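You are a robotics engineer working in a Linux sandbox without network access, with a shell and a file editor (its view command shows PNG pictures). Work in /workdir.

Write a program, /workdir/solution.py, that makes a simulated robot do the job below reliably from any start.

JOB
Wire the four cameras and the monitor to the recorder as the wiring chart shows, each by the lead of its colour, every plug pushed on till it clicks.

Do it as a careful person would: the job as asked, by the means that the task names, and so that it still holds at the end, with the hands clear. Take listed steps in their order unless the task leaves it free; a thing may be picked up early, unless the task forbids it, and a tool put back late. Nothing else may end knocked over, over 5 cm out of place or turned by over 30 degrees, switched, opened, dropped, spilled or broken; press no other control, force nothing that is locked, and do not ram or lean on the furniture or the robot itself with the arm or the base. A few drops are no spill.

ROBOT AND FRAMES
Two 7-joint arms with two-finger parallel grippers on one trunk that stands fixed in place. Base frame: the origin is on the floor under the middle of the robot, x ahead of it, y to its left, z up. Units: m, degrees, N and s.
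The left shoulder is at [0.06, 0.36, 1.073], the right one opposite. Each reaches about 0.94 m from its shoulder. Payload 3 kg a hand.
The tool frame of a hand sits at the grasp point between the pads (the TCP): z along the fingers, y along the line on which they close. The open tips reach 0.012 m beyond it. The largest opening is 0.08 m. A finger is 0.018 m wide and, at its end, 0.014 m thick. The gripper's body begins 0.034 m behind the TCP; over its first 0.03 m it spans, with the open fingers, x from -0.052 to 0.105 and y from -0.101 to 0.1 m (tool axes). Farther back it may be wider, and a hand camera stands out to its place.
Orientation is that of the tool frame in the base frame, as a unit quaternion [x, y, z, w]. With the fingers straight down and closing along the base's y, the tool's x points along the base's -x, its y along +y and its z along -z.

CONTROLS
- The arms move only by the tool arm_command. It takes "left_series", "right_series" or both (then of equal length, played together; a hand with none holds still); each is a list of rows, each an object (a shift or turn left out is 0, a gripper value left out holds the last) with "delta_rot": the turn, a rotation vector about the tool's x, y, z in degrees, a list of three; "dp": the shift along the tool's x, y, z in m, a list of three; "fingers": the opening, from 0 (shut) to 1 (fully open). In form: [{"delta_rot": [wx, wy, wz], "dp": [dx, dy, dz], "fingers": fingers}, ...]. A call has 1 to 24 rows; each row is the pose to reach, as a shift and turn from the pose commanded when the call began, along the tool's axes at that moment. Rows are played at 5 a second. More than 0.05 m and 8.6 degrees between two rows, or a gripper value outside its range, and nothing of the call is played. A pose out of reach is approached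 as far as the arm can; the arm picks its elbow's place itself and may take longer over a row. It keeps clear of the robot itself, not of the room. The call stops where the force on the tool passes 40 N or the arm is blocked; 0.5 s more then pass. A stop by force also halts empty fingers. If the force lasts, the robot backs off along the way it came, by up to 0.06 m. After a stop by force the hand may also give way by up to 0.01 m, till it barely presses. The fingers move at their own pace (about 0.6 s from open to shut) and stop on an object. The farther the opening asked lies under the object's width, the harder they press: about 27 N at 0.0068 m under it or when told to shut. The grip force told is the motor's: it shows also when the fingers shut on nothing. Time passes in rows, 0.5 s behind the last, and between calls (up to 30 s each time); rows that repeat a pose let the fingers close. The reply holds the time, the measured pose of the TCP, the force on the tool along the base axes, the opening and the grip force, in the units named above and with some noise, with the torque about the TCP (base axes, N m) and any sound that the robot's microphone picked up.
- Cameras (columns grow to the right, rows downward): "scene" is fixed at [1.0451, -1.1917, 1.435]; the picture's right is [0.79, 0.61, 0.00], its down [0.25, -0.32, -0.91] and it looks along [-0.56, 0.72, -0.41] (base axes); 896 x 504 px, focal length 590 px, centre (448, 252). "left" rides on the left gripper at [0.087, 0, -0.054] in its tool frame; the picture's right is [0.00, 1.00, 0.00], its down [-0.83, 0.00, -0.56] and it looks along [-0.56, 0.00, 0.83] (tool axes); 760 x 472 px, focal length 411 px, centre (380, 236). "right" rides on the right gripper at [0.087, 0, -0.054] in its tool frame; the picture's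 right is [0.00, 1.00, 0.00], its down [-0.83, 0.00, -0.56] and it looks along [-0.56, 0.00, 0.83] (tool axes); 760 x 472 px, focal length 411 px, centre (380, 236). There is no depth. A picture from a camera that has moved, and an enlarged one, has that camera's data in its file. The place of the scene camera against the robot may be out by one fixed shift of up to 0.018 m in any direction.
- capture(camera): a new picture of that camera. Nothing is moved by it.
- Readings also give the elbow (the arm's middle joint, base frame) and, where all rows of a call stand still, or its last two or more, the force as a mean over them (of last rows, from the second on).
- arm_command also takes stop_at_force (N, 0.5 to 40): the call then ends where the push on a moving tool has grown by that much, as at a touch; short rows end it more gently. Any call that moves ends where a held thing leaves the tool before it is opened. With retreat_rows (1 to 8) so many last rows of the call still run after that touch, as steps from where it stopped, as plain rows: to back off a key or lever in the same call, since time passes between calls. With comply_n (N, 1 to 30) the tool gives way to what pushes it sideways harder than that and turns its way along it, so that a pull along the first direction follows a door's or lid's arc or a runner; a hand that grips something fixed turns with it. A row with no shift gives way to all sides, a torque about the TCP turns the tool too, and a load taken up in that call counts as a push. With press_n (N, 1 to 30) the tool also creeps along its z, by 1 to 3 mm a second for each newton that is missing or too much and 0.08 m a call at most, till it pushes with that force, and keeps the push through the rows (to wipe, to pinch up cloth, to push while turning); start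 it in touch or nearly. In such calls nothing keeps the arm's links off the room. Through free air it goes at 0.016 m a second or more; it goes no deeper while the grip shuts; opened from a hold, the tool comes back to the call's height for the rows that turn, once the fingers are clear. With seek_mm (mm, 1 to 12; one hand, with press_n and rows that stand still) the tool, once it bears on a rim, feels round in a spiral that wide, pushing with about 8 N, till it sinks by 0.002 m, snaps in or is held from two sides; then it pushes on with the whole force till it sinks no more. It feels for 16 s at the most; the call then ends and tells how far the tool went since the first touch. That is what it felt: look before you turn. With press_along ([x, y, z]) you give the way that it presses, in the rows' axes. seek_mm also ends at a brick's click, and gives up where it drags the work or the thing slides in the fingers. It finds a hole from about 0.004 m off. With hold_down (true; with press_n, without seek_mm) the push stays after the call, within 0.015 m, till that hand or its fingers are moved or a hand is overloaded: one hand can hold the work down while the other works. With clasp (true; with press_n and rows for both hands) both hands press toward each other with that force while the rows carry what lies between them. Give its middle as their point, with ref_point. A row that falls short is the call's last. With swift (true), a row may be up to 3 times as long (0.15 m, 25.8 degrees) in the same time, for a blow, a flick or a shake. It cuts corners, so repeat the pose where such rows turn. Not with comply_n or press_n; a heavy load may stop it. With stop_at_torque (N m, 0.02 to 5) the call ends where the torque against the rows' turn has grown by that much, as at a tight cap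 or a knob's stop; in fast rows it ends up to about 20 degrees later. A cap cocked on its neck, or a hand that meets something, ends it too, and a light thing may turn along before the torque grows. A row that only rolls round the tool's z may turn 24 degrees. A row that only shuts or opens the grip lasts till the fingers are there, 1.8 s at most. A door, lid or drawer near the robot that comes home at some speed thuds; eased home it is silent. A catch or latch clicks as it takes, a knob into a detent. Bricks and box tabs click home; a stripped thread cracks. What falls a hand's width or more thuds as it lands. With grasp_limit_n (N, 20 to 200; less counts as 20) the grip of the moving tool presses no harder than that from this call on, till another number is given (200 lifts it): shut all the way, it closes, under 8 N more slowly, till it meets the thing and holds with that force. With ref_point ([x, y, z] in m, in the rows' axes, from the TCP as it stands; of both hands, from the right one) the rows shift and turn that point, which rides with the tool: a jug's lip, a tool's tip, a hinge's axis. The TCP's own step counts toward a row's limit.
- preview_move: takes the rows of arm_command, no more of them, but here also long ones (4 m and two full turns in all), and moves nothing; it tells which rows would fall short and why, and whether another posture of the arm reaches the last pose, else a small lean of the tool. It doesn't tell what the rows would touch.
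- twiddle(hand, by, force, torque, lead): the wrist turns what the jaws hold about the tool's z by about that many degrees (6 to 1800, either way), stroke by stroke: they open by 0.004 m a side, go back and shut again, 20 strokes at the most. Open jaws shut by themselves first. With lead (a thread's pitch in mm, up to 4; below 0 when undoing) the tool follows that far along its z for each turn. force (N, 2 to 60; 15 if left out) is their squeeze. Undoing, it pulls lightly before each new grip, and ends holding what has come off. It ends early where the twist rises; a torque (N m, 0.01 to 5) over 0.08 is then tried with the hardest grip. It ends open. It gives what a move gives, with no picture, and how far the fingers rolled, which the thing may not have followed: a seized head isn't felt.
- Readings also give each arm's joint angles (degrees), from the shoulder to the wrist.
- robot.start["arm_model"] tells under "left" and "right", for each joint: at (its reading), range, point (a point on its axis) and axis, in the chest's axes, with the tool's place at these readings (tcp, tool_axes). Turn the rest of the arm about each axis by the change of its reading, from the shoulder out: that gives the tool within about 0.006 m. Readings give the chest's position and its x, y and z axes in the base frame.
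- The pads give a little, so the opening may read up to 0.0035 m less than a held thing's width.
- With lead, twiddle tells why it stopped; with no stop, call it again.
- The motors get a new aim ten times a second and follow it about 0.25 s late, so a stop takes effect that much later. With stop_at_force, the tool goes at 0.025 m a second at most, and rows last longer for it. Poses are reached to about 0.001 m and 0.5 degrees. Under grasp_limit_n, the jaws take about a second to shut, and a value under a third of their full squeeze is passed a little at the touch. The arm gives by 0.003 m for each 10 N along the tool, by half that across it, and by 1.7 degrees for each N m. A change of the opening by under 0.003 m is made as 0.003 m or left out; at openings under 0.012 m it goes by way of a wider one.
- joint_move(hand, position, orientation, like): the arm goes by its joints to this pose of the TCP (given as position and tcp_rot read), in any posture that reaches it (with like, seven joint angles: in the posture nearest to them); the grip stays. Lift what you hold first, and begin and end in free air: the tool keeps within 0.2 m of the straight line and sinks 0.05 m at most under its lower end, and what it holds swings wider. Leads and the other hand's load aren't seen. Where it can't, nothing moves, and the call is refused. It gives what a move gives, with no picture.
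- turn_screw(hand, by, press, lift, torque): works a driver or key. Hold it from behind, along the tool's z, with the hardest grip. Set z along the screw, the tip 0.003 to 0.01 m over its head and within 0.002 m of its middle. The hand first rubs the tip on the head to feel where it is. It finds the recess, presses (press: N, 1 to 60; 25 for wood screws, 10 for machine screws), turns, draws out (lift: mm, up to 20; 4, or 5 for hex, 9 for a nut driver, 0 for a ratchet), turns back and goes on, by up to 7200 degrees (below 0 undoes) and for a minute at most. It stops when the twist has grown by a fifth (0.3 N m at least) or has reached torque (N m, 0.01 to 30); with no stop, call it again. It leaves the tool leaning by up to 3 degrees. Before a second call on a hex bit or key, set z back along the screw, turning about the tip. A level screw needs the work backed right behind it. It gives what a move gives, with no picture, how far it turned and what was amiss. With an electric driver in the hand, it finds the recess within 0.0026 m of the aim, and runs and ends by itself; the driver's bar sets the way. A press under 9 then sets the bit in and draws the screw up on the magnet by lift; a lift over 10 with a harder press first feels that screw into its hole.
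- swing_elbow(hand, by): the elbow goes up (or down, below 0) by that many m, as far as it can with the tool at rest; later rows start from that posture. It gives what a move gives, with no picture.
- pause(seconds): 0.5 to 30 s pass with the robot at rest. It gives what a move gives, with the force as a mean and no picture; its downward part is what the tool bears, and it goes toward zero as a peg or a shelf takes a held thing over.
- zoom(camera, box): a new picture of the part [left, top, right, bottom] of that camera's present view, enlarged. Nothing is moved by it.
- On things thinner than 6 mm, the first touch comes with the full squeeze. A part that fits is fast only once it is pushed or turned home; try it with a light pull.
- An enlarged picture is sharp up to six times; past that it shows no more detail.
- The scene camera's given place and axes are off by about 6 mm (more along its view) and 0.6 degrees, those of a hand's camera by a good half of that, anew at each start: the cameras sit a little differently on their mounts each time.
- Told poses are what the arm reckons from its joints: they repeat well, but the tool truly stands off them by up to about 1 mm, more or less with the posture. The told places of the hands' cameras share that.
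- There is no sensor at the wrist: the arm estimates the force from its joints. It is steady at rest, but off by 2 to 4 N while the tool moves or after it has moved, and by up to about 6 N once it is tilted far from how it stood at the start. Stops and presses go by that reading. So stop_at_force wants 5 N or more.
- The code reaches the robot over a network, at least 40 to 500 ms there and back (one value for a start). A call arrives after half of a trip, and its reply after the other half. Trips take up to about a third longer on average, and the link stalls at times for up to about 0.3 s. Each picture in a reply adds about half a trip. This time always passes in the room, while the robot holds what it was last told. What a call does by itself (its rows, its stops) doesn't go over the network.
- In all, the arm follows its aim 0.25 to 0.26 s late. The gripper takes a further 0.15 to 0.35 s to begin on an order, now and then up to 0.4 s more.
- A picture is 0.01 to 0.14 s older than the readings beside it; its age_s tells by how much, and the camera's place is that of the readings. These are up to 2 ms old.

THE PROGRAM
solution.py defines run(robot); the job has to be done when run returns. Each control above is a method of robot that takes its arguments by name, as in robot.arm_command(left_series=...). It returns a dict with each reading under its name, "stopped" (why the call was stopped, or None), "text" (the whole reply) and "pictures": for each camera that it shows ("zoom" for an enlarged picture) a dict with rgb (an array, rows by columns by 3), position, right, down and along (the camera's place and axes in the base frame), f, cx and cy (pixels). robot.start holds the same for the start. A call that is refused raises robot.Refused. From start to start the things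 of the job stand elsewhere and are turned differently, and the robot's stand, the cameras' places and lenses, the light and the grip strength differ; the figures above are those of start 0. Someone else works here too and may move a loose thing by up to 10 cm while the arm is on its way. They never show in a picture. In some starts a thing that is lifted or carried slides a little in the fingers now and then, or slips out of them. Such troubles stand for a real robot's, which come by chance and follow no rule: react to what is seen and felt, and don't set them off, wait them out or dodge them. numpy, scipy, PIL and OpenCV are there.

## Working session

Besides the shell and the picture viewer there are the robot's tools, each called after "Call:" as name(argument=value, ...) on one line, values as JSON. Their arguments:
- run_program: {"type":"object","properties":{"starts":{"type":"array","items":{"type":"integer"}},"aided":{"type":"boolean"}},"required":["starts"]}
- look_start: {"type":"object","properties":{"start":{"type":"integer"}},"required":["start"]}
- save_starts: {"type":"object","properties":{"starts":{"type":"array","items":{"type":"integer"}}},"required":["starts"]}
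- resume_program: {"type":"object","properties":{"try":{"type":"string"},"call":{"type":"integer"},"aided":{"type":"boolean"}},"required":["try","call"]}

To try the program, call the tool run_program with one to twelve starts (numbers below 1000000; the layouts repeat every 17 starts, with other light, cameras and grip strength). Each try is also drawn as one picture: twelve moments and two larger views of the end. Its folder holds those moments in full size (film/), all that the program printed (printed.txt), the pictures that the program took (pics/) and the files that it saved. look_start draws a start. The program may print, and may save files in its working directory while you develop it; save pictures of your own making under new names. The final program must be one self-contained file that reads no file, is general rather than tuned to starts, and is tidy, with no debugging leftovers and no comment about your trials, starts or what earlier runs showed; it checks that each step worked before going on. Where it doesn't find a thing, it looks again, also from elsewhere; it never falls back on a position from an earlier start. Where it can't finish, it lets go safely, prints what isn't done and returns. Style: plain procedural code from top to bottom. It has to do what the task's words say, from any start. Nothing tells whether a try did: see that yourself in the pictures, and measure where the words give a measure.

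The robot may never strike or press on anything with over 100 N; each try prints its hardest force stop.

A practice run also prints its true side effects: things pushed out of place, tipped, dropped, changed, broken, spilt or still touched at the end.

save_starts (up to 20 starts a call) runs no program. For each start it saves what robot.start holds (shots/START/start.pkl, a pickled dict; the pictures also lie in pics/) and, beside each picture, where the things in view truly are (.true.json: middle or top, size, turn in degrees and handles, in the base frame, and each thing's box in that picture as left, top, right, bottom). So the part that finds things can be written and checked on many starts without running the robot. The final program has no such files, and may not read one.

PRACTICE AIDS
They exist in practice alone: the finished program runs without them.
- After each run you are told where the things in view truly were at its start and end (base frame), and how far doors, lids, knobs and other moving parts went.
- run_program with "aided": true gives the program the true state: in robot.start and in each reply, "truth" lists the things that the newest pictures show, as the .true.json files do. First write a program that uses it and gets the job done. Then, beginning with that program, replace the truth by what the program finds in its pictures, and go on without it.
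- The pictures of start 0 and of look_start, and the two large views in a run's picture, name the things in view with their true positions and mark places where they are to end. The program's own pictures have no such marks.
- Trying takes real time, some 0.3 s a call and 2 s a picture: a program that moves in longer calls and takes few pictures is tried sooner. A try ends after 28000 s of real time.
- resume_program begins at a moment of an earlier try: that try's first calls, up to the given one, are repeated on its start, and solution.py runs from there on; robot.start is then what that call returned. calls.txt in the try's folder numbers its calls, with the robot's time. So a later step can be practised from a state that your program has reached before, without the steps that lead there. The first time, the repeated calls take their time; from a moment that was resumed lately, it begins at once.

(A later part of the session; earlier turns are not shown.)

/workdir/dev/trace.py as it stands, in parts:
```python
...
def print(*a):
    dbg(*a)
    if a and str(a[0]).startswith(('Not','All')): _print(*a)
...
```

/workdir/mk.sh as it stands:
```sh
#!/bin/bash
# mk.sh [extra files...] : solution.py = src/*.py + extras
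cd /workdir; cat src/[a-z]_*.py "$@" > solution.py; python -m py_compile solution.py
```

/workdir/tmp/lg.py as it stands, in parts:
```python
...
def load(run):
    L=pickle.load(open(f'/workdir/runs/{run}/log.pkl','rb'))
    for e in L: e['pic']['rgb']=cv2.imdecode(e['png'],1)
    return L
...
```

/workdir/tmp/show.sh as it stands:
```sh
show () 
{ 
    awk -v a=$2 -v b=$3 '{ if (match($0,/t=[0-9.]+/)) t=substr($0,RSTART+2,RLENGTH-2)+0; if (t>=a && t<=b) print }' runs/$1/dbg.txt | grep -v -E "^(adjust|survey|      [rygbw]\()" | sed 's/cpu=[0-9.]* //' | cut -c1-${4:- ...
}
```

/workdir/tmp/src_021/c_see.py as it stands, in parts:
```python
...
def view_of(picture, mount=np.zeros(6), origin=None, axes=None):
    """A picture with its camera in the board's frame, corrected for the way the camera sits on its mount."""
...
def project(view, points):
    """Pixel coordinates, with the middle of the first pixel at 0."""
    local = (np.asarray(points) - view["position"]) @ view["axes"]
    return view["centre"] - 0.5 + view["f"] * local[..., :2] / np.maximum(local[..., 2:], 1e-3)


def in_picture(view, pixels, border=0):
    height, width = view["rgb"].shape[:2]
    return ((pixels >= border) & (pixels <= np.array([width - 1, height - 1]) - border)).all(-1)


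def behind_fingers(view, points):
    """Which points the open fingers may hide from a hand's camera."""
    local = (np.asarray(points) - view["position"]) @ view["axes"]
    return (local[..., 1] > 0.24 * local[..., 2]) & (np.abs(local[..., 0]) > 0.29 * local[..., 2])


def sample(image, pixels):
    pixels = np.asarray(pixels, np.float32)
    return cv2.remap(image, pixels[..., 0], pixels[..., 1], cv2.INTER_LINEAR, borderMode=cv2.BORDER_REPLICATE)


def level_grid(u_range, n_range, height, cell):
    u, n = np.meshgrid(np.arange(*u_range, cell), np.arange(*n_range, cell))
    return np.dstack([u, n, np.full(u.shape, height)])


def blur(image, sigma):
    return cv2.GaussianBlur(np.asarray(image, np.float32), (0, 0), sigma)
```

```bash
cd /workdir && python tmp/sm.py 021 | grep -E "^##|!|seated" | fold -w 220 | cut -c1-220
```

```text
## 021_start126 layout 7
   [10]push b(0.23,-0.04) [12]b(0.22,-0.10)>YARDL [17]b(0.16,-0.01)>CH 4 !GRASP-FAIL(c3.2 t42) [20]b(0.16,-0.01)>CH 4 !GRASP-FAIL(c2.5 t30) [23]b(0.16,-0.01)>CH 4 !GRASP-FAIL(c2.5 t30) [26]unplug b(-0.15,-0.01)>YARDL !he
ard pop@222 [29]b(0.15,-0.06)>CH 4 [37]g(-0.20,-0.09)>SHEDL !mv@346:the held thing left the tool; the comman(d169) !lift_out_and_lay-FAIL [43]g(-0.21,-0.12)>SHEDL [51]g(-0.12,-0.12)>CH 3 [60]y(0.35,-0.16)>DOORL [65]y(0.1
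2,-0.09)>CH 2 [70]w(-0.20,-0.17)>MONITORL [75]w(-0.03,-0.14)>OUT [80]r(-0.10,-0.23)>CH 1 !mv@765:seek(d16) [86]r(0.24,-0.23)>GATE All ten plugs are home.
   seated n -0.0151..-0.0135 skew 2 minmatch 0.74
## 021_start127 layout 8
   [10]w(-0.26,-0.12)>MONITORL [15]w(0.03,-0.09)>OUT (c7.6 t-0) [23]b(-0.09,-0.11)>YARDL [28]b(0.16,-0.21)>CH 4 [33]y(0.33,-0.13)>DOORL [39]push y(0.08,-0.16) [41]y(0.09,-0.20)>CH 2 [46]g(-0.24,-0.20)>SHEDL [51]g(-0.12,-
0.13)>CH 3 (c6.2 t0) [56]r(0.24,-0.23)>GATE [61]r(-0.16,-0.23)>CH 1 !mv@526:the held thing left the tool; the comman(d1) !GRASP-FAIL(c0.0 t0) [64]r(-0.16,-0.23)>CH 1 All ten plugs are home.
   seated n -0.0148..-0.0137 skew 2 minmatch 0.72
## 021_start128 layout 9
   [10]y(0.34,-0.15)>DOORL [15]y(0.10,-0.14)>CH 2 [20]push b(-0.19,-0.05) [22]b(-0.18,-0.10)>YARDL [30]push b(0.17,-0.17) !mv@250:touch(d7) [35]b(0.17,-0.14)>CH 4 [40]g(0.28,-0.09)>SHEDL [45]g(-0.13,-0.11)>CH 3 (c7.7 t0)
 [50]w(0.17,-0.20)>MONITOR [55]w(0.00,-0.20)>OUT [60]r(-0.04,-0.22)>CH 1 [65]r(0.23,-0.24)>GATE All ten plugs are home.
   seated n -0.0153..-0.0129 skew 2 minmatch 0.7
## 021_start129 layout 10
   [10]g(-0.25,-0.14)>CH 3L [15]g(0.32,-0.17)>SHED [21]w(0.23,-0.22)>MONITORL [27]w(0.01,-0.15)>OUT [33]b(-0.20,-0.11)>YARDL [38]b(0.19,-0.13)>CH 4 (c7.5 t0) [43]push y(-0.15,-0.04) [45]y(-0.15,-0.15)>DOORL [50]y(0.08,-0
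.18)>CH 2 [55]r(-0.06,-0.24)>CH 1 [60]r(0.23,-0.25)>GATE !heard pop@669 All ten plugs are home.
   seated n -0.0150..-0.0135 skew 2 minmatch 0.73
## 021_start130 layout 11
   [10]y(0.31,-0.15)>DOORL [15]y(0.09,-0.17)>CH 2 [20]g(0.26,-0.09)>SHEDL [25]g(-0.11,-0.16)>CH 3 (c7.8 t0) [30]push b(-0.20,-0.03) [32]b(-0.20,-0.09)>YARDL !GRASP-FAIL(c11.1 t0) [34]b(-0.20,-0.09)>YARDL (c11.2 t0) [39]b
(0.17,-0.13)>CH 4 (c6.2 t0) [44]w(0.24,-0.18)>MONITORL [50]push w(-0.00,-0.16) [52]w(-0.00,-0.23)>OUT [57]r(0.25,-0.26)>GATE [62]r(-0.16,-0.25)>CH 1 All ten plugs are home.
   seated n -0.0152..-0.0139 skew 2 minmatch 0.81
## 021_start131 layout 12
   [10]b(-0.24,-0.10)>YARD !push_on-FAIL [18]b(-0.16,-0.09)>YARDL [23]b(0.15,-0.04)>CH 4 [28]g(0.20,-0.13)>SHEDL [33]g(-0.10,-0.14)>CH 3 (c4.5 t-30) [38]y(0.34,-0.15)>DOORL [43]y(0.11,-0.12)>CH 2 [48]w(0.16,-0.21)>MONITO
R [53]w(0.00,-0.21)>OUT [58]r(-0.14,-0.25)>CH 1 [63]r(0.24,-0.24)>GATE All ten plugs are home.
   seated n -0.0160..-0.0135 skew 2 minmatch 0.79
## 021_start132 layout 13
## 021_start133 layout 14
   [10]g(0.30,-0.08)>SHEDL [15]g(-0.10,-0.13)>CH 3 [20]push b(-0.22,-0.07) [22]b(-0.21,-0.11)>YARDL [27]b(0.18,-0.11)>CH 4 [32]y(0.31,-0.18)>DOORL [37]y(0.10,-0.06)>CH 2 [42]w(0.20,-0.21)>MONITORL [47]w(-0.04,-0.13)>OUT 
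[52]r(-0.10,-0.24)>CH 1 [57]r(0.24,-0.23)>GATE !heard thud@547 !mv@547:the held thing left the tool; the comman(d197) !push_on-FAIL [61]r(0.24,-0.24)>GATE All ten plugs are home.
   seated n -0.0159..-0.0141 skew 1 minmatch 0.79
## 021_start134 layout 15
   [10]b(0.34,-0.11)>YARDL [15]b(0.16,-0.11)>CH 4 (c4.1 t-18) [20]g(0.20,-0.12)>SHEDL [25]g(-0.10,-0.12)>CH 3 [30]y(0.31,-0.16)>DOORL [35]y(0.10,-0.14)>CH 2 (c7.5 t0) [40]w(0.18,-0.20)>MONITOR [45]w(0.01,-0.23)>OUT !mv@4
34:seek(d14) [51]r(-0.14,-0.26)>CH 1 [56]r(0.23,-0.25)>GATE All ten plugs are home.
   seated n -0.0162..-0.0138 skew 2 minmatch 0.61
## 021_start135 layout 16
   [10]b(-0.09,-0.08)>YARD !GRASP-FAIL(c3.0 t-42) [13]b(-0.09,-0.07)>YARD [18]b(0.19,-0.10)>CH 4 [23]g(0.34,-0.14)>SHEDL [28]g(-0.07,-0.07)>CH 3 !GRASP-FAIL(c0.6 t-9) [31]g(-0.07,-0.07)>CH 3 [36]y(0.31,-0.20)>DOORL [41]y
(0.12,-0.10)>CH 2 [46]w(0.21,-0.20)>MONITOR [51]w(-0.00,-0.19)>OUT [56]r(-0.15,-0.25)>CH 1 [61]r(0.23,-0.25)>GATE All ten plugs are home.
   seated n -0.0153..-0.0135 skew 2 minmatch 0.81
## 021_start136 layout 0
   seated n -0.0152..-0.0133 skew 4 minmatch 0.56
## 021_start137 layout 1
   [10]push b(0.32,-0.03) [12]b(0.32,-0.10)>YARDL [17]b(0.15,-0.11)>CH 4 (c5.5 t0) [22]g(0.26,-0.14)>SHEDL [27]g(-0.11,-0.13)>CH 3 (c6.1 t9) [32]y(-0.24,-0.13)>DOORL [37]y(0.10,-0.16)>CH 2 [42]push w(0.25,-0.20) [44]w(0.
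25,-0.18)>MONITOR [49]w(-0.00,-0.19)>OUT [54]r(-0.10,-0.22)>CH 1 !mv@561:seek(d16) !mv@563:astray(d9) [60]r(0.24,-0.23)>GATE All ten plugs are home.
   seated n -0.0157..-0.0133 skew 2 minmatch 0.75
```

```bash
cd /workdir && . tmp/show.sh; show 021_start129 640 720 260; echo; show 021_start131 45 110 220; echo; show 021_start137 545 590 260
```

```text
push_on t=640 pic64: True
      
choose_step t=644 pic65: None
seated_plug t=650 pic66: DOOR yellow[-0.2304 -0.0144 0.0335] hd90 p0 s0.00 m0.91
seated_plug t=650 pic66: YARD blue[-0.1503 -0.0145 0.0335] hd89 p-0 s0.00 m0.84
seated_plug t=650 pic66: CH 1 red[-0.0737 -0.0142 0.0335] hd90 p0 s0.00 m0.88
seated_plug t=653 pic67: CH 2 yellow[-0.0385 -0.0142 0.0335] hd88 p0 s0.00 m0.96
seated_plug t=653 pic67: CH 3 green[-0.0006 -0.0154 0.0335] hd90 p0 s0.00 m0.82
seated_plug t=653 pic67: CH 4 blue[0.0370 -0.0146 0.0335] hd90 p0 s0.00 m0.82
seated_plug t=653 pic67: OUT white[0.0734 -0.0138 0.0335] hd88 p0 s0.00 m0.80
seated_plug t=656 pic68: GATE red[0.1500 -0.0144 0.0335] hd90 p0 s0.00 m0.86
seated_plug t=656 pic68: SHED green[0.2297 -0.0148 0.0335] hd91 p-0 s0.00 m0.81
seated_plug t=656 pic68: MONITOR white[0.3189 -0.0150 0.0335] hd79 p0 s0.00 m0.73
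seated_plug t=659 pic69: MONITOR white[0.3177 -0.0142 0.0335] hd78 p-0 s0.00 m0.80
    mv t=665.7 ok=True goal[0.3163 -0.0172 0.0403 90.0 21.0 -12.0] meas[0.3163 -0.0163 0.0406 89.9 21.1 -12.1] F=[0.6, -0.8, 1.5] w=0.0241  
    mv t=667.2 ok=True goal[0.3163 -0.0172 0.0403 90.0 21.0 -12.0] meas[0.3202 -0.0177 0.0414 89.5 21.2 -12.3] F=[3.6, -6.1, 1.2] w=0.0144  
    mv t=669.5 ok=True goal[0.3163 -0.0372 0.0403 90.0 21.0 -12.0] meas[0.3172 -0.0368 0.0402 90.0 21.1 -11.9] F=[0.3, -0.5, 0.6] w=0.0144 heard: pop 
take_off t=671 pic69: [-0.0003 0.0000 0.0076 21.0]
fit_held_plug t=674 pic70: [0.0012 0.0007 0.0026 18.0] m0.48
    mv t=685.2 ok=False goal[0.3226 -0.0318 0.0342 90.0 24.0 -12.0] meas[0.3217 -0.0159 0.0407 91.7 22.6 -11.1] F=[-6.6, -2.6, 0.6] w=0.0144 the right tool went since the first touch: [0.0065, 0.0085, 0.0061] | heard: snap | stopped in row 3 (right hand): it s
push_on t=689 pic70: True
      
choose_step t=693 pic71: None
seated_plug t=699 pic72: DOOR yellow[-0.2302 -0.0145 0.0335] hd90 p0 s0.00 m0.91
seated_plug t=699 pic72: YARD blue[-0.1501 -0.0146 0.0335] hd90 p0 s0.00 m0.83
seated_plug t=699 pic72: CH 1 red[-0.0734 -0.0144 0.0335] hd91 p0 s0.00 m0.88
seated_plug t=702 pic73: CH 2 yellow[-0.0381 -0.0141 0.0335] hd88 p-0 s0.00 m0.96
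seated_plug t=702 pic73: CH 3 green[-0.0004 -0.0150 0.0335] hd91 p-0 s0.00 m0.82
seated_plug t=702 pic73: CH 4 blue[0.0373 -0.0146 0.0335] hd89 p0 s0.00 m0.83
seated_plug t=702 pic73: OUT white[0.0737 -0.0137 0.0335] hd89 p0 s0.00 m0.81
seated_plug t=706 pic74: GATE red[0.1498 -0.0141 0.0335] hd91 p0 s0.00 m0.86
seated_plug t=706 pic74: SHED green[0.2297 -0.0147 0.0335] hd91 p0 s0.00 m0.81
seated_plug t=706 pic74: MONITOR white[0.3237 -0.0135 0.0335] hd91 p0 s0.00 m0.73
All ten plugs are home.

    mv t=50.2 ok=True goal[-0.2423 -0.0966 0.0144 188.8 6.0 0.0] meas[-0.2430 -0.0967 0.0140 188.7 6.2 -0.1] F=[1.8, 1.0, 1.6] w=0.0268  
    mv t=51.4 ok=True goal[-0.2423 -0.0966 0.0144 188.8 6.0 0.0] meas[-0.2428 -0.0967 0.0141 188.7 6.2 -0.1] F=[1.9, 0.8, 1.7] w=0.0162  
grasp t=53 pic13: [-0.0020 0.0000 0.0066 6.0]
fit_held_plug t=57 pic14: [0.0000 0.0003 0.0101 -10.0] m0.57
push_on t=57 pic14: False
    mv t=62.0 ok=True goal[-0.1500 -0.1000 0.0191 90.0 0.0 0.0] meas[-0.1504 -0.1002 0.0197 89.9 -0.2 0.1] F=[-0.2, 1.7, 4.1] w=0.0158  
put_down t=64 pic14: done
look_closely t=83 pic18: None
choose_step t=83 pic18: =========== take blue(-0.162,-0.094)>YARD LAY:5.1 hd113 [ 0.13 -0.11]
      alt take blue(0.171,-0.032)>YARD LAY:7.8 push blue(0.171,-0.032)>None:9.8 take green(0.196,-0.129)>SHED LAY:14.3 take blue(-0.162,-0.094)>CH 4 LAY:14.4
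look_closely t=90 pic19: blue[-0.1619 -0.0935 0.0080] hd112 p0 s1.00 m0.85
    plan 0.0 [-0.1607 -0.0965 0.0149 112.4 10.0 0.0] turn 0 open 0.027
    fit2 blue[-0.1619 -0.0931 0.0063] hd112 p0 s1.00 m0.86
    plan 0.0 [-0.1607 -0.0961 0.0149 112.2 10.0 0.0] turn 0 open 0.027
    mv t=96.0 ok=True goal[-0.1607 -0.0961 0.0149 112.2 10.0 0.0] meas[-0.1607 -0.0964 0.0150 112.4 10.3 -0.0] F=[0.6, 2.1, 3.2] w=0.0268  
    mv t=97.2 ok=True goal[-0.1607 -0.0961 0.0149 112.2 10.0 0.0] meas[-0.1607 -0.0965 0.0150 112.4 10.3 -0.0] F=[0.6, 2.0, 3.3] w=0.0161  
grasp t=98 pic21: [-0.0020 0.0000 0.0073 10.0]

    mv t=561.7 ok=False goal[-0.0743 -0.0353 0.0409 90.0 10.0 0.0] meas[-0.0744 -0.0191 0.0379 89.2 8.9 1.5] F=[0.8, -10.8, -4.2] w=0.0158 the right tool went since the first touch: [0.0034, 0.0037, -0.003] [34.2, 51.3, 6.4, 88.6, -4.9, 31.7, -2.4]
    mv t=563.3 ok=False goal[-0.0744 -0.0391 0.0379 89.2 8.9 1.5] meas[-0.0802 -0.0357 0.0432 89.8 9.7 1.6] F=[0.4, -0.5, 0.4] w=0.0158  [33.8, 47.8, 6.8, 94.7, -5.0, 28.2, -2.7]
fit_held_plug t=565 pic59: [0.0000 -0.0000 0.0071 5.0] m0.65
    mv t=575.1 ok=False goal[-0.0740 -0.0326 0.0431 90.0 5.0 0.0] meas[-0.0740 -0.0164 0.0417 90.5 3.5 0.0] F=[-2.3, -2.8, 1.8] w=0.0158 the right tool went since the first touch: [0.0051, 0.0048, 0.0004] | heard: snap | stopped in row 3 (right hand): it sank 
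push_on t=578 pic59: True
choose_step t=582 pic60: =========== take red(0.240,-0.228)>GATE:-12.0 hd352 
      alt unplug red(-0.074,-0.015)>CH 1 LAY:-6.0
look_closely t=588 pic61: red[0.2404 -0.2279 0.0080] hd351 p0 s1.00 m0.85
    plan 0.0 [0.2372 -0.2274 0.0149 -8.6 10.0 0.0] turn 0 open 0.027
    fit2 red[0.2408 -0.2280 0.0065] hd351 p1 s1.00 m0.87
    plan 0.0 [0.2377 -0.2275 0.0149 -8.8 10.0 0.0] turn 0 open 0.027
```

Call:
save_starts(starts=[540,541,542,543,544,545,546,547,548,549,550,551,552,553,554,555,556,557,558,559])

```text
shots/540: start.pkl, pics/000_scene.true.json, pics/000_right.true.json, pics/000_left.true.json
shots/541: start.pkl, pics/000_scene.true.json, pics/000_right.true.json, pics/000_left.true.json
shots/542: start.pkl, pics/000_scene.true.json, pics/000_right.true.json, pics/000_left.true.json
shots/543: start.pkl, pics/000_scene.true.json, pics/000_right.true.json, pics/000_left.true.json
shots/544: start.pkl, pics/000_scene.true.json, pics/000_right.true.json, pics/000_left.true.json
shots/545: start.pkl, pics/000_scene.true.json, pics/000_right.true.json, pics/000_left.true.json
shots/546: start.pkl, pics/000_scene.true.json, pics/000_right.true.json, pics/000_left.true.json
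shots/547: start.pkl, pics/000_scene.true.json, pics/000_right.true.json, pics/000_left.true.json
shots/548: start.pkl, pics/000_scene.true.json, pics/000_right.true.json, pics/000_left.true.json
shots/549: start.pkl, pics/000_scene.true.json, pics/000_right.true.json, pics/000_left.true.json
shots/550: start.pkl, pics/000_scene.true.json, pics/000_right.true.json, pics/000_left.true.json
shots/551: start.pkl, pics/000_scene.true.json, pics/000_right.true.json, pics/000_left.true.json
shots/552: start.pkl, pics/000_scene.true.json, pics/000_right.true.json, pics/000_left.true.json
shots/553: start.pkl, pics/000_scene.true.json, pics/000_right.true.json, pics/000_left.true.json
shots/554: start.pkl, pics/000_scene.true.json, pics/000_right.true.json, pics/000_left.true.json
shots/555: start.pkl, pics/000_scene.true.json, pics/000_right.true.json, pics/000_left.true.json
shots/556: start.pkl, pics/000_scene.true.json, pics/000_right.true.json, pics/000_left.true.json
shots/557: start.pkl, pics/000_scene.true.json, pics/000_right.true.json, pics/000_left.true.json
shots/558: start.pkl, pics/000_scene.true.json, pics/000_right.true.json, pics/000_left.true.json
shots/559: start.pkl, pics/000_scene.true.json, pics/000_right.true.json, pics/000_left.true.json
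```

Call:
save_starts(starts=[560,561,562,563,564,565,566,567,568,569,570,571,572,573,574,575,576,577,578,579])

```text
shots/560: start.pkl, pics/000_scene.true.json, pics/000_right.true.json, pics/000_left.true.json
shots/561: start.pkl, pics/000_scene.true.json, pics/000_right.true.json, pics/000_left.true.json
shots/562: start.pkl, pics/000_scene.true.json, pics/000_right.true.json, pics/000_left.true.json
shots/563: start.pkl, pics/000_scene.true.json, pics/000_right.true.json, pics/000_left.true.json
shots/564: start.pkl, pics/000_scene.true.json, pics/000_right.true.json, pics/000_left.true.json
shots/565: start.pkl, pics/000_scene.true.json, pics/000_right.true.json, pics/000_left.true.json
shots/566: start.pkl, pics/000_scene.true.json, pics/000_right.true.json, pics/000_left.true.json
shots/567: start.pkl, pics/000_scene.true.json, pics/000_right.true.json, pics/000_left.true.json
shots/568: start.pkl, pics/000_scene.true.json, pics/000_right.true.json, pics/000_left.true.json
shots/569: start.pkl, pics/000_scene.true.json, pics/000_right.true.json, pics/000_left.true.json
shots/570: start.pkl, pics/000_scene.true.json, pics/000_right.true.json, pics/000_left.true.json
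shots/571: start.pkl, pics/000_scene.true.json, pics/000_right.true.json, pics/000_left.true.json
shots/572: start.pkl, pics/000_scene.true.json, pics/000_right.true.json, pics/000_left.true.json
shots/573: start.pkl, pics/000_scene.true.json, pics/000_right.true.json, pics/000_left.true.json
shots/574: start.pkl, pics/000_scene.true.json, pics/000_right.true.json, pics/000_left.true.json
shots/575: start.pkl, pics/000_scene.true.json, pics/000_right.true.json, pics/000_left.true.json
shots/576: start.pkl, pics/000_scene.true.json, pics/000_right.true.json, pics/000_left.true.json
shots/577: start.pkl, pics/000_scene.true.json, pics/000_right.true.json, pics/000_left.true.json
shots/578: start.pkl, pics/000_scene.true.json, pics/000_right.true.json, pics/000_left.true.json
shots/579: start.pkl, pics/000_scene.true.json, pics/000_right.true.json, pics/000_left.true.json
```

Call:
save_starts(starts=[580,581,582,583,584,585,586,587,588,589,590,591,592,593,594,595,596,597,598,599])

```text
shots/580: start.pkl, pics/000_scene.true.json, pics/000_right.true.json, pics/000_left.true.json
shots/581: start.pkl, pics/000_scene.true.json, pics/000_right.true.json, pics/000_left.true.json
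shots/582: start.pkl, pics/000_scene.true.json, pics/000_right.true.json, pics/000_left.true.json
shots/583: start.pkl, pics/000_scene.true.json, pics/000_right.true.json, pics/000_left.true.json
shots/584: start.pkl, pics/000_scene.true.json, pics/000_right.true.json, pics/000_left.true.json
shots/585: start.pkl, pics/000_scene.true.json, pics/000_right.true.json, pics/000_left.true.json
shots/586: start.pkl, pics/000_scene.true.json, pics/000_right.true.json, pics/000_left.true.json
shots/587: start.pkl, pics/000_scene.true.json, pics/000_right.true.json, pics/000_left.true.json
shots/588: start.pkl, pics/000_scene.true.json, pics/000_right.true.json, pics/000_left.true.json
shots/589: start.pkl, pics/000_scene.true.json, pics/000_right.true.json, pics/000_left.true.json
shots/590: start.pkl, pics/000_scene.true.json, pics/000_right.true.json, pics/000_left.true.json
shots/591: start.pkl, pics/000_scene.true.json, pics/000_right.true.json, pics/000_left.true.json
shots/592: start.pkl, pics/000_scene.true.json, pics/000_right.true.json, pics/000_left.true.json
shots/593: start.pkl, pics/000_scene.true.json, pics/000_right.true.json, pics/000_left.true.json
shots/594: start.pkl, pics/000_scene.true.json, pics/000_right.true.json, pics/000_left.true.json
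shots/595: start.pkl, pics/000_scene.true.json, pics/000_right.true.json, pics/000_left.true.json
shots/596: start.pkl, pics/000_scene.true.json, pics/000_right.true.json, pics/000_left.true.json
shots/597: start.pkl, pics/000_scene.true.json, pics/000_right.true.json, pics/000_left.true.json
shots/598: start.pkl, pics/000_scene.true.json, pics/000_right.true.json, pics/000_left.true.json
shots/599: start.pkl, pics/000_scene.true.json, pics/000_right.true.json, pics/000_left.true.json
```

```bash
cd /workdir && cat > tmp/light.py <<'E'
exec(open('/workdir/tmp/lg.py').read())
import os,json
def board(s):
    l=s%17
    sh={3:(-0.035,0.035),12:(-0.035,0.035),6:(-0.035,0.106),14:(-0.035,0.106)}.get(l,(0,0))
    return np.array([0.673+0.0106+sh[0],0.058+0.0106+sh[1],0.74]),-45.0
def pic(d,cam='right'):
    j=json.load(open(f'{d}/000_{cam}.json')); return j,cv2.imread(f'{d}/000_{cam}.png')[:,:,::-1]
rows=[]
items=[(int(s),f'/workdir/shots/{s}/pics','S') for s in os.listdir('/workdir/shots') if int(s)>=500]
done={}
for r in sorted(os.listdir('/workdir/runs')):
    s=int(r.split('start')[1])
    if s>=100: done[s]=f'/workdir/runs/{r}/pics'
items+=[(s,d,'R') for s,d in done.items()]
if __name__=='__main__':
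  for s,d,kind in items:
    j,rgb=pic(d)
    P=dict(rgb=rgb,position=np.array(j['position']),right=j['right'],down=j['down'],along=j['along'],f=j['f'],cx=j['cx'],cy=j['cy'])
    o,y=board(s); ax=Rotation.from_euler('z',y,degrees=True).as_matrix()
    v=view_of(P,origin=o,axes=ax)
    g=level_grid((-0.25,0.4),(-0.26,-0.01),0,0.004); px=project(v,g); ok=in_picture(v,px)&~behind_fingers(v,g)
    if ok.sum()<100: print(s,'none'); continue
    t=sample(rgb.astype(np.float32),px)[ok]; t=t[t[:,0]>=np.percentile(t[:,0],30)]; m=np.median(t,0)
    grey=rgb.astype(np.float32).mean(2); hf=sample(grey-blur(grey,1.5),px)[ok]
    rows.append((s,kind,m,np.log(m[0]/m[1]),np.log(m[1]/m[2]),1.48*np.median(np.abs(hf))))
  for name,key in (('level',lambda r:r[2][1]),('rg',lambda r:r[3]),('gb',lambda r:r[4]),('noise',lambda r:r[5]/r[2][1]*100)):
    rs=sorted(rows,key=key); print(name,'low',[(r[0],round(float(key(r)),2)) for r in rs[:8]]); print(name,'high',[(r[0],round(float(key(r)),2)) for r in rs[::-1][:8]])
E
python tmp/light.py
```

```text
level low [(124, 120.5), (521, 127.81), (584, 132.33), (510, 135.51), (530, 135.57), (541, 135.91), (134, 137.62), (133, 138.14)]
level high [(536, 217.36), (519, 211.79), (525, 210.6), (131, 210.25), (113, 208.37), (583, 204.54), (579, 204.49), (529, 201.32)]
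rg low [(132, 0.02), (113, 0.09), (103, 0.14), (591, 0.14), (503, 0.14), (536, 0.15), (513, 0.17), (599, 0.17)]
rg high [(578, 0.35), (572, 0.33), (584, 0.31), (589, 0.31), (567, 0.3), (521, 0.3), (112, 0.29), (123, 0.29)]
gb low [(132, 0.25), (536, 0.26), (103, 0.28), (591, 0.28), (120, 0.29), (113, 0.29), (131, 0.3), (519, 0.3)]
gb high [(515, 0.47), (572, 0.46), (578, 0.45), (554, 0.45), (502, 0.43), (136, 0.42), (567, 0.42), (589, 0.42)]
noise low [(525, 0.52), (536, 0.53), (533, 0.56), (117, 0.56), (580, 0.6), (538, 0.62), (108, 0.62), (505, 0.63)]
noise high [(584, 1.63), (136, 1.62), (537, 1.36), (573, 1.35), (506, 1.33), (564, 1.33), (509, 1.33), (111, 1.31)]
```

```bash
cd /workdir && ./mk.sh dev/log.py dev/trace.py && df -h /workdir | tail -1
```

```text
/dev/vda        252G  8.0G   74G  10% /
```

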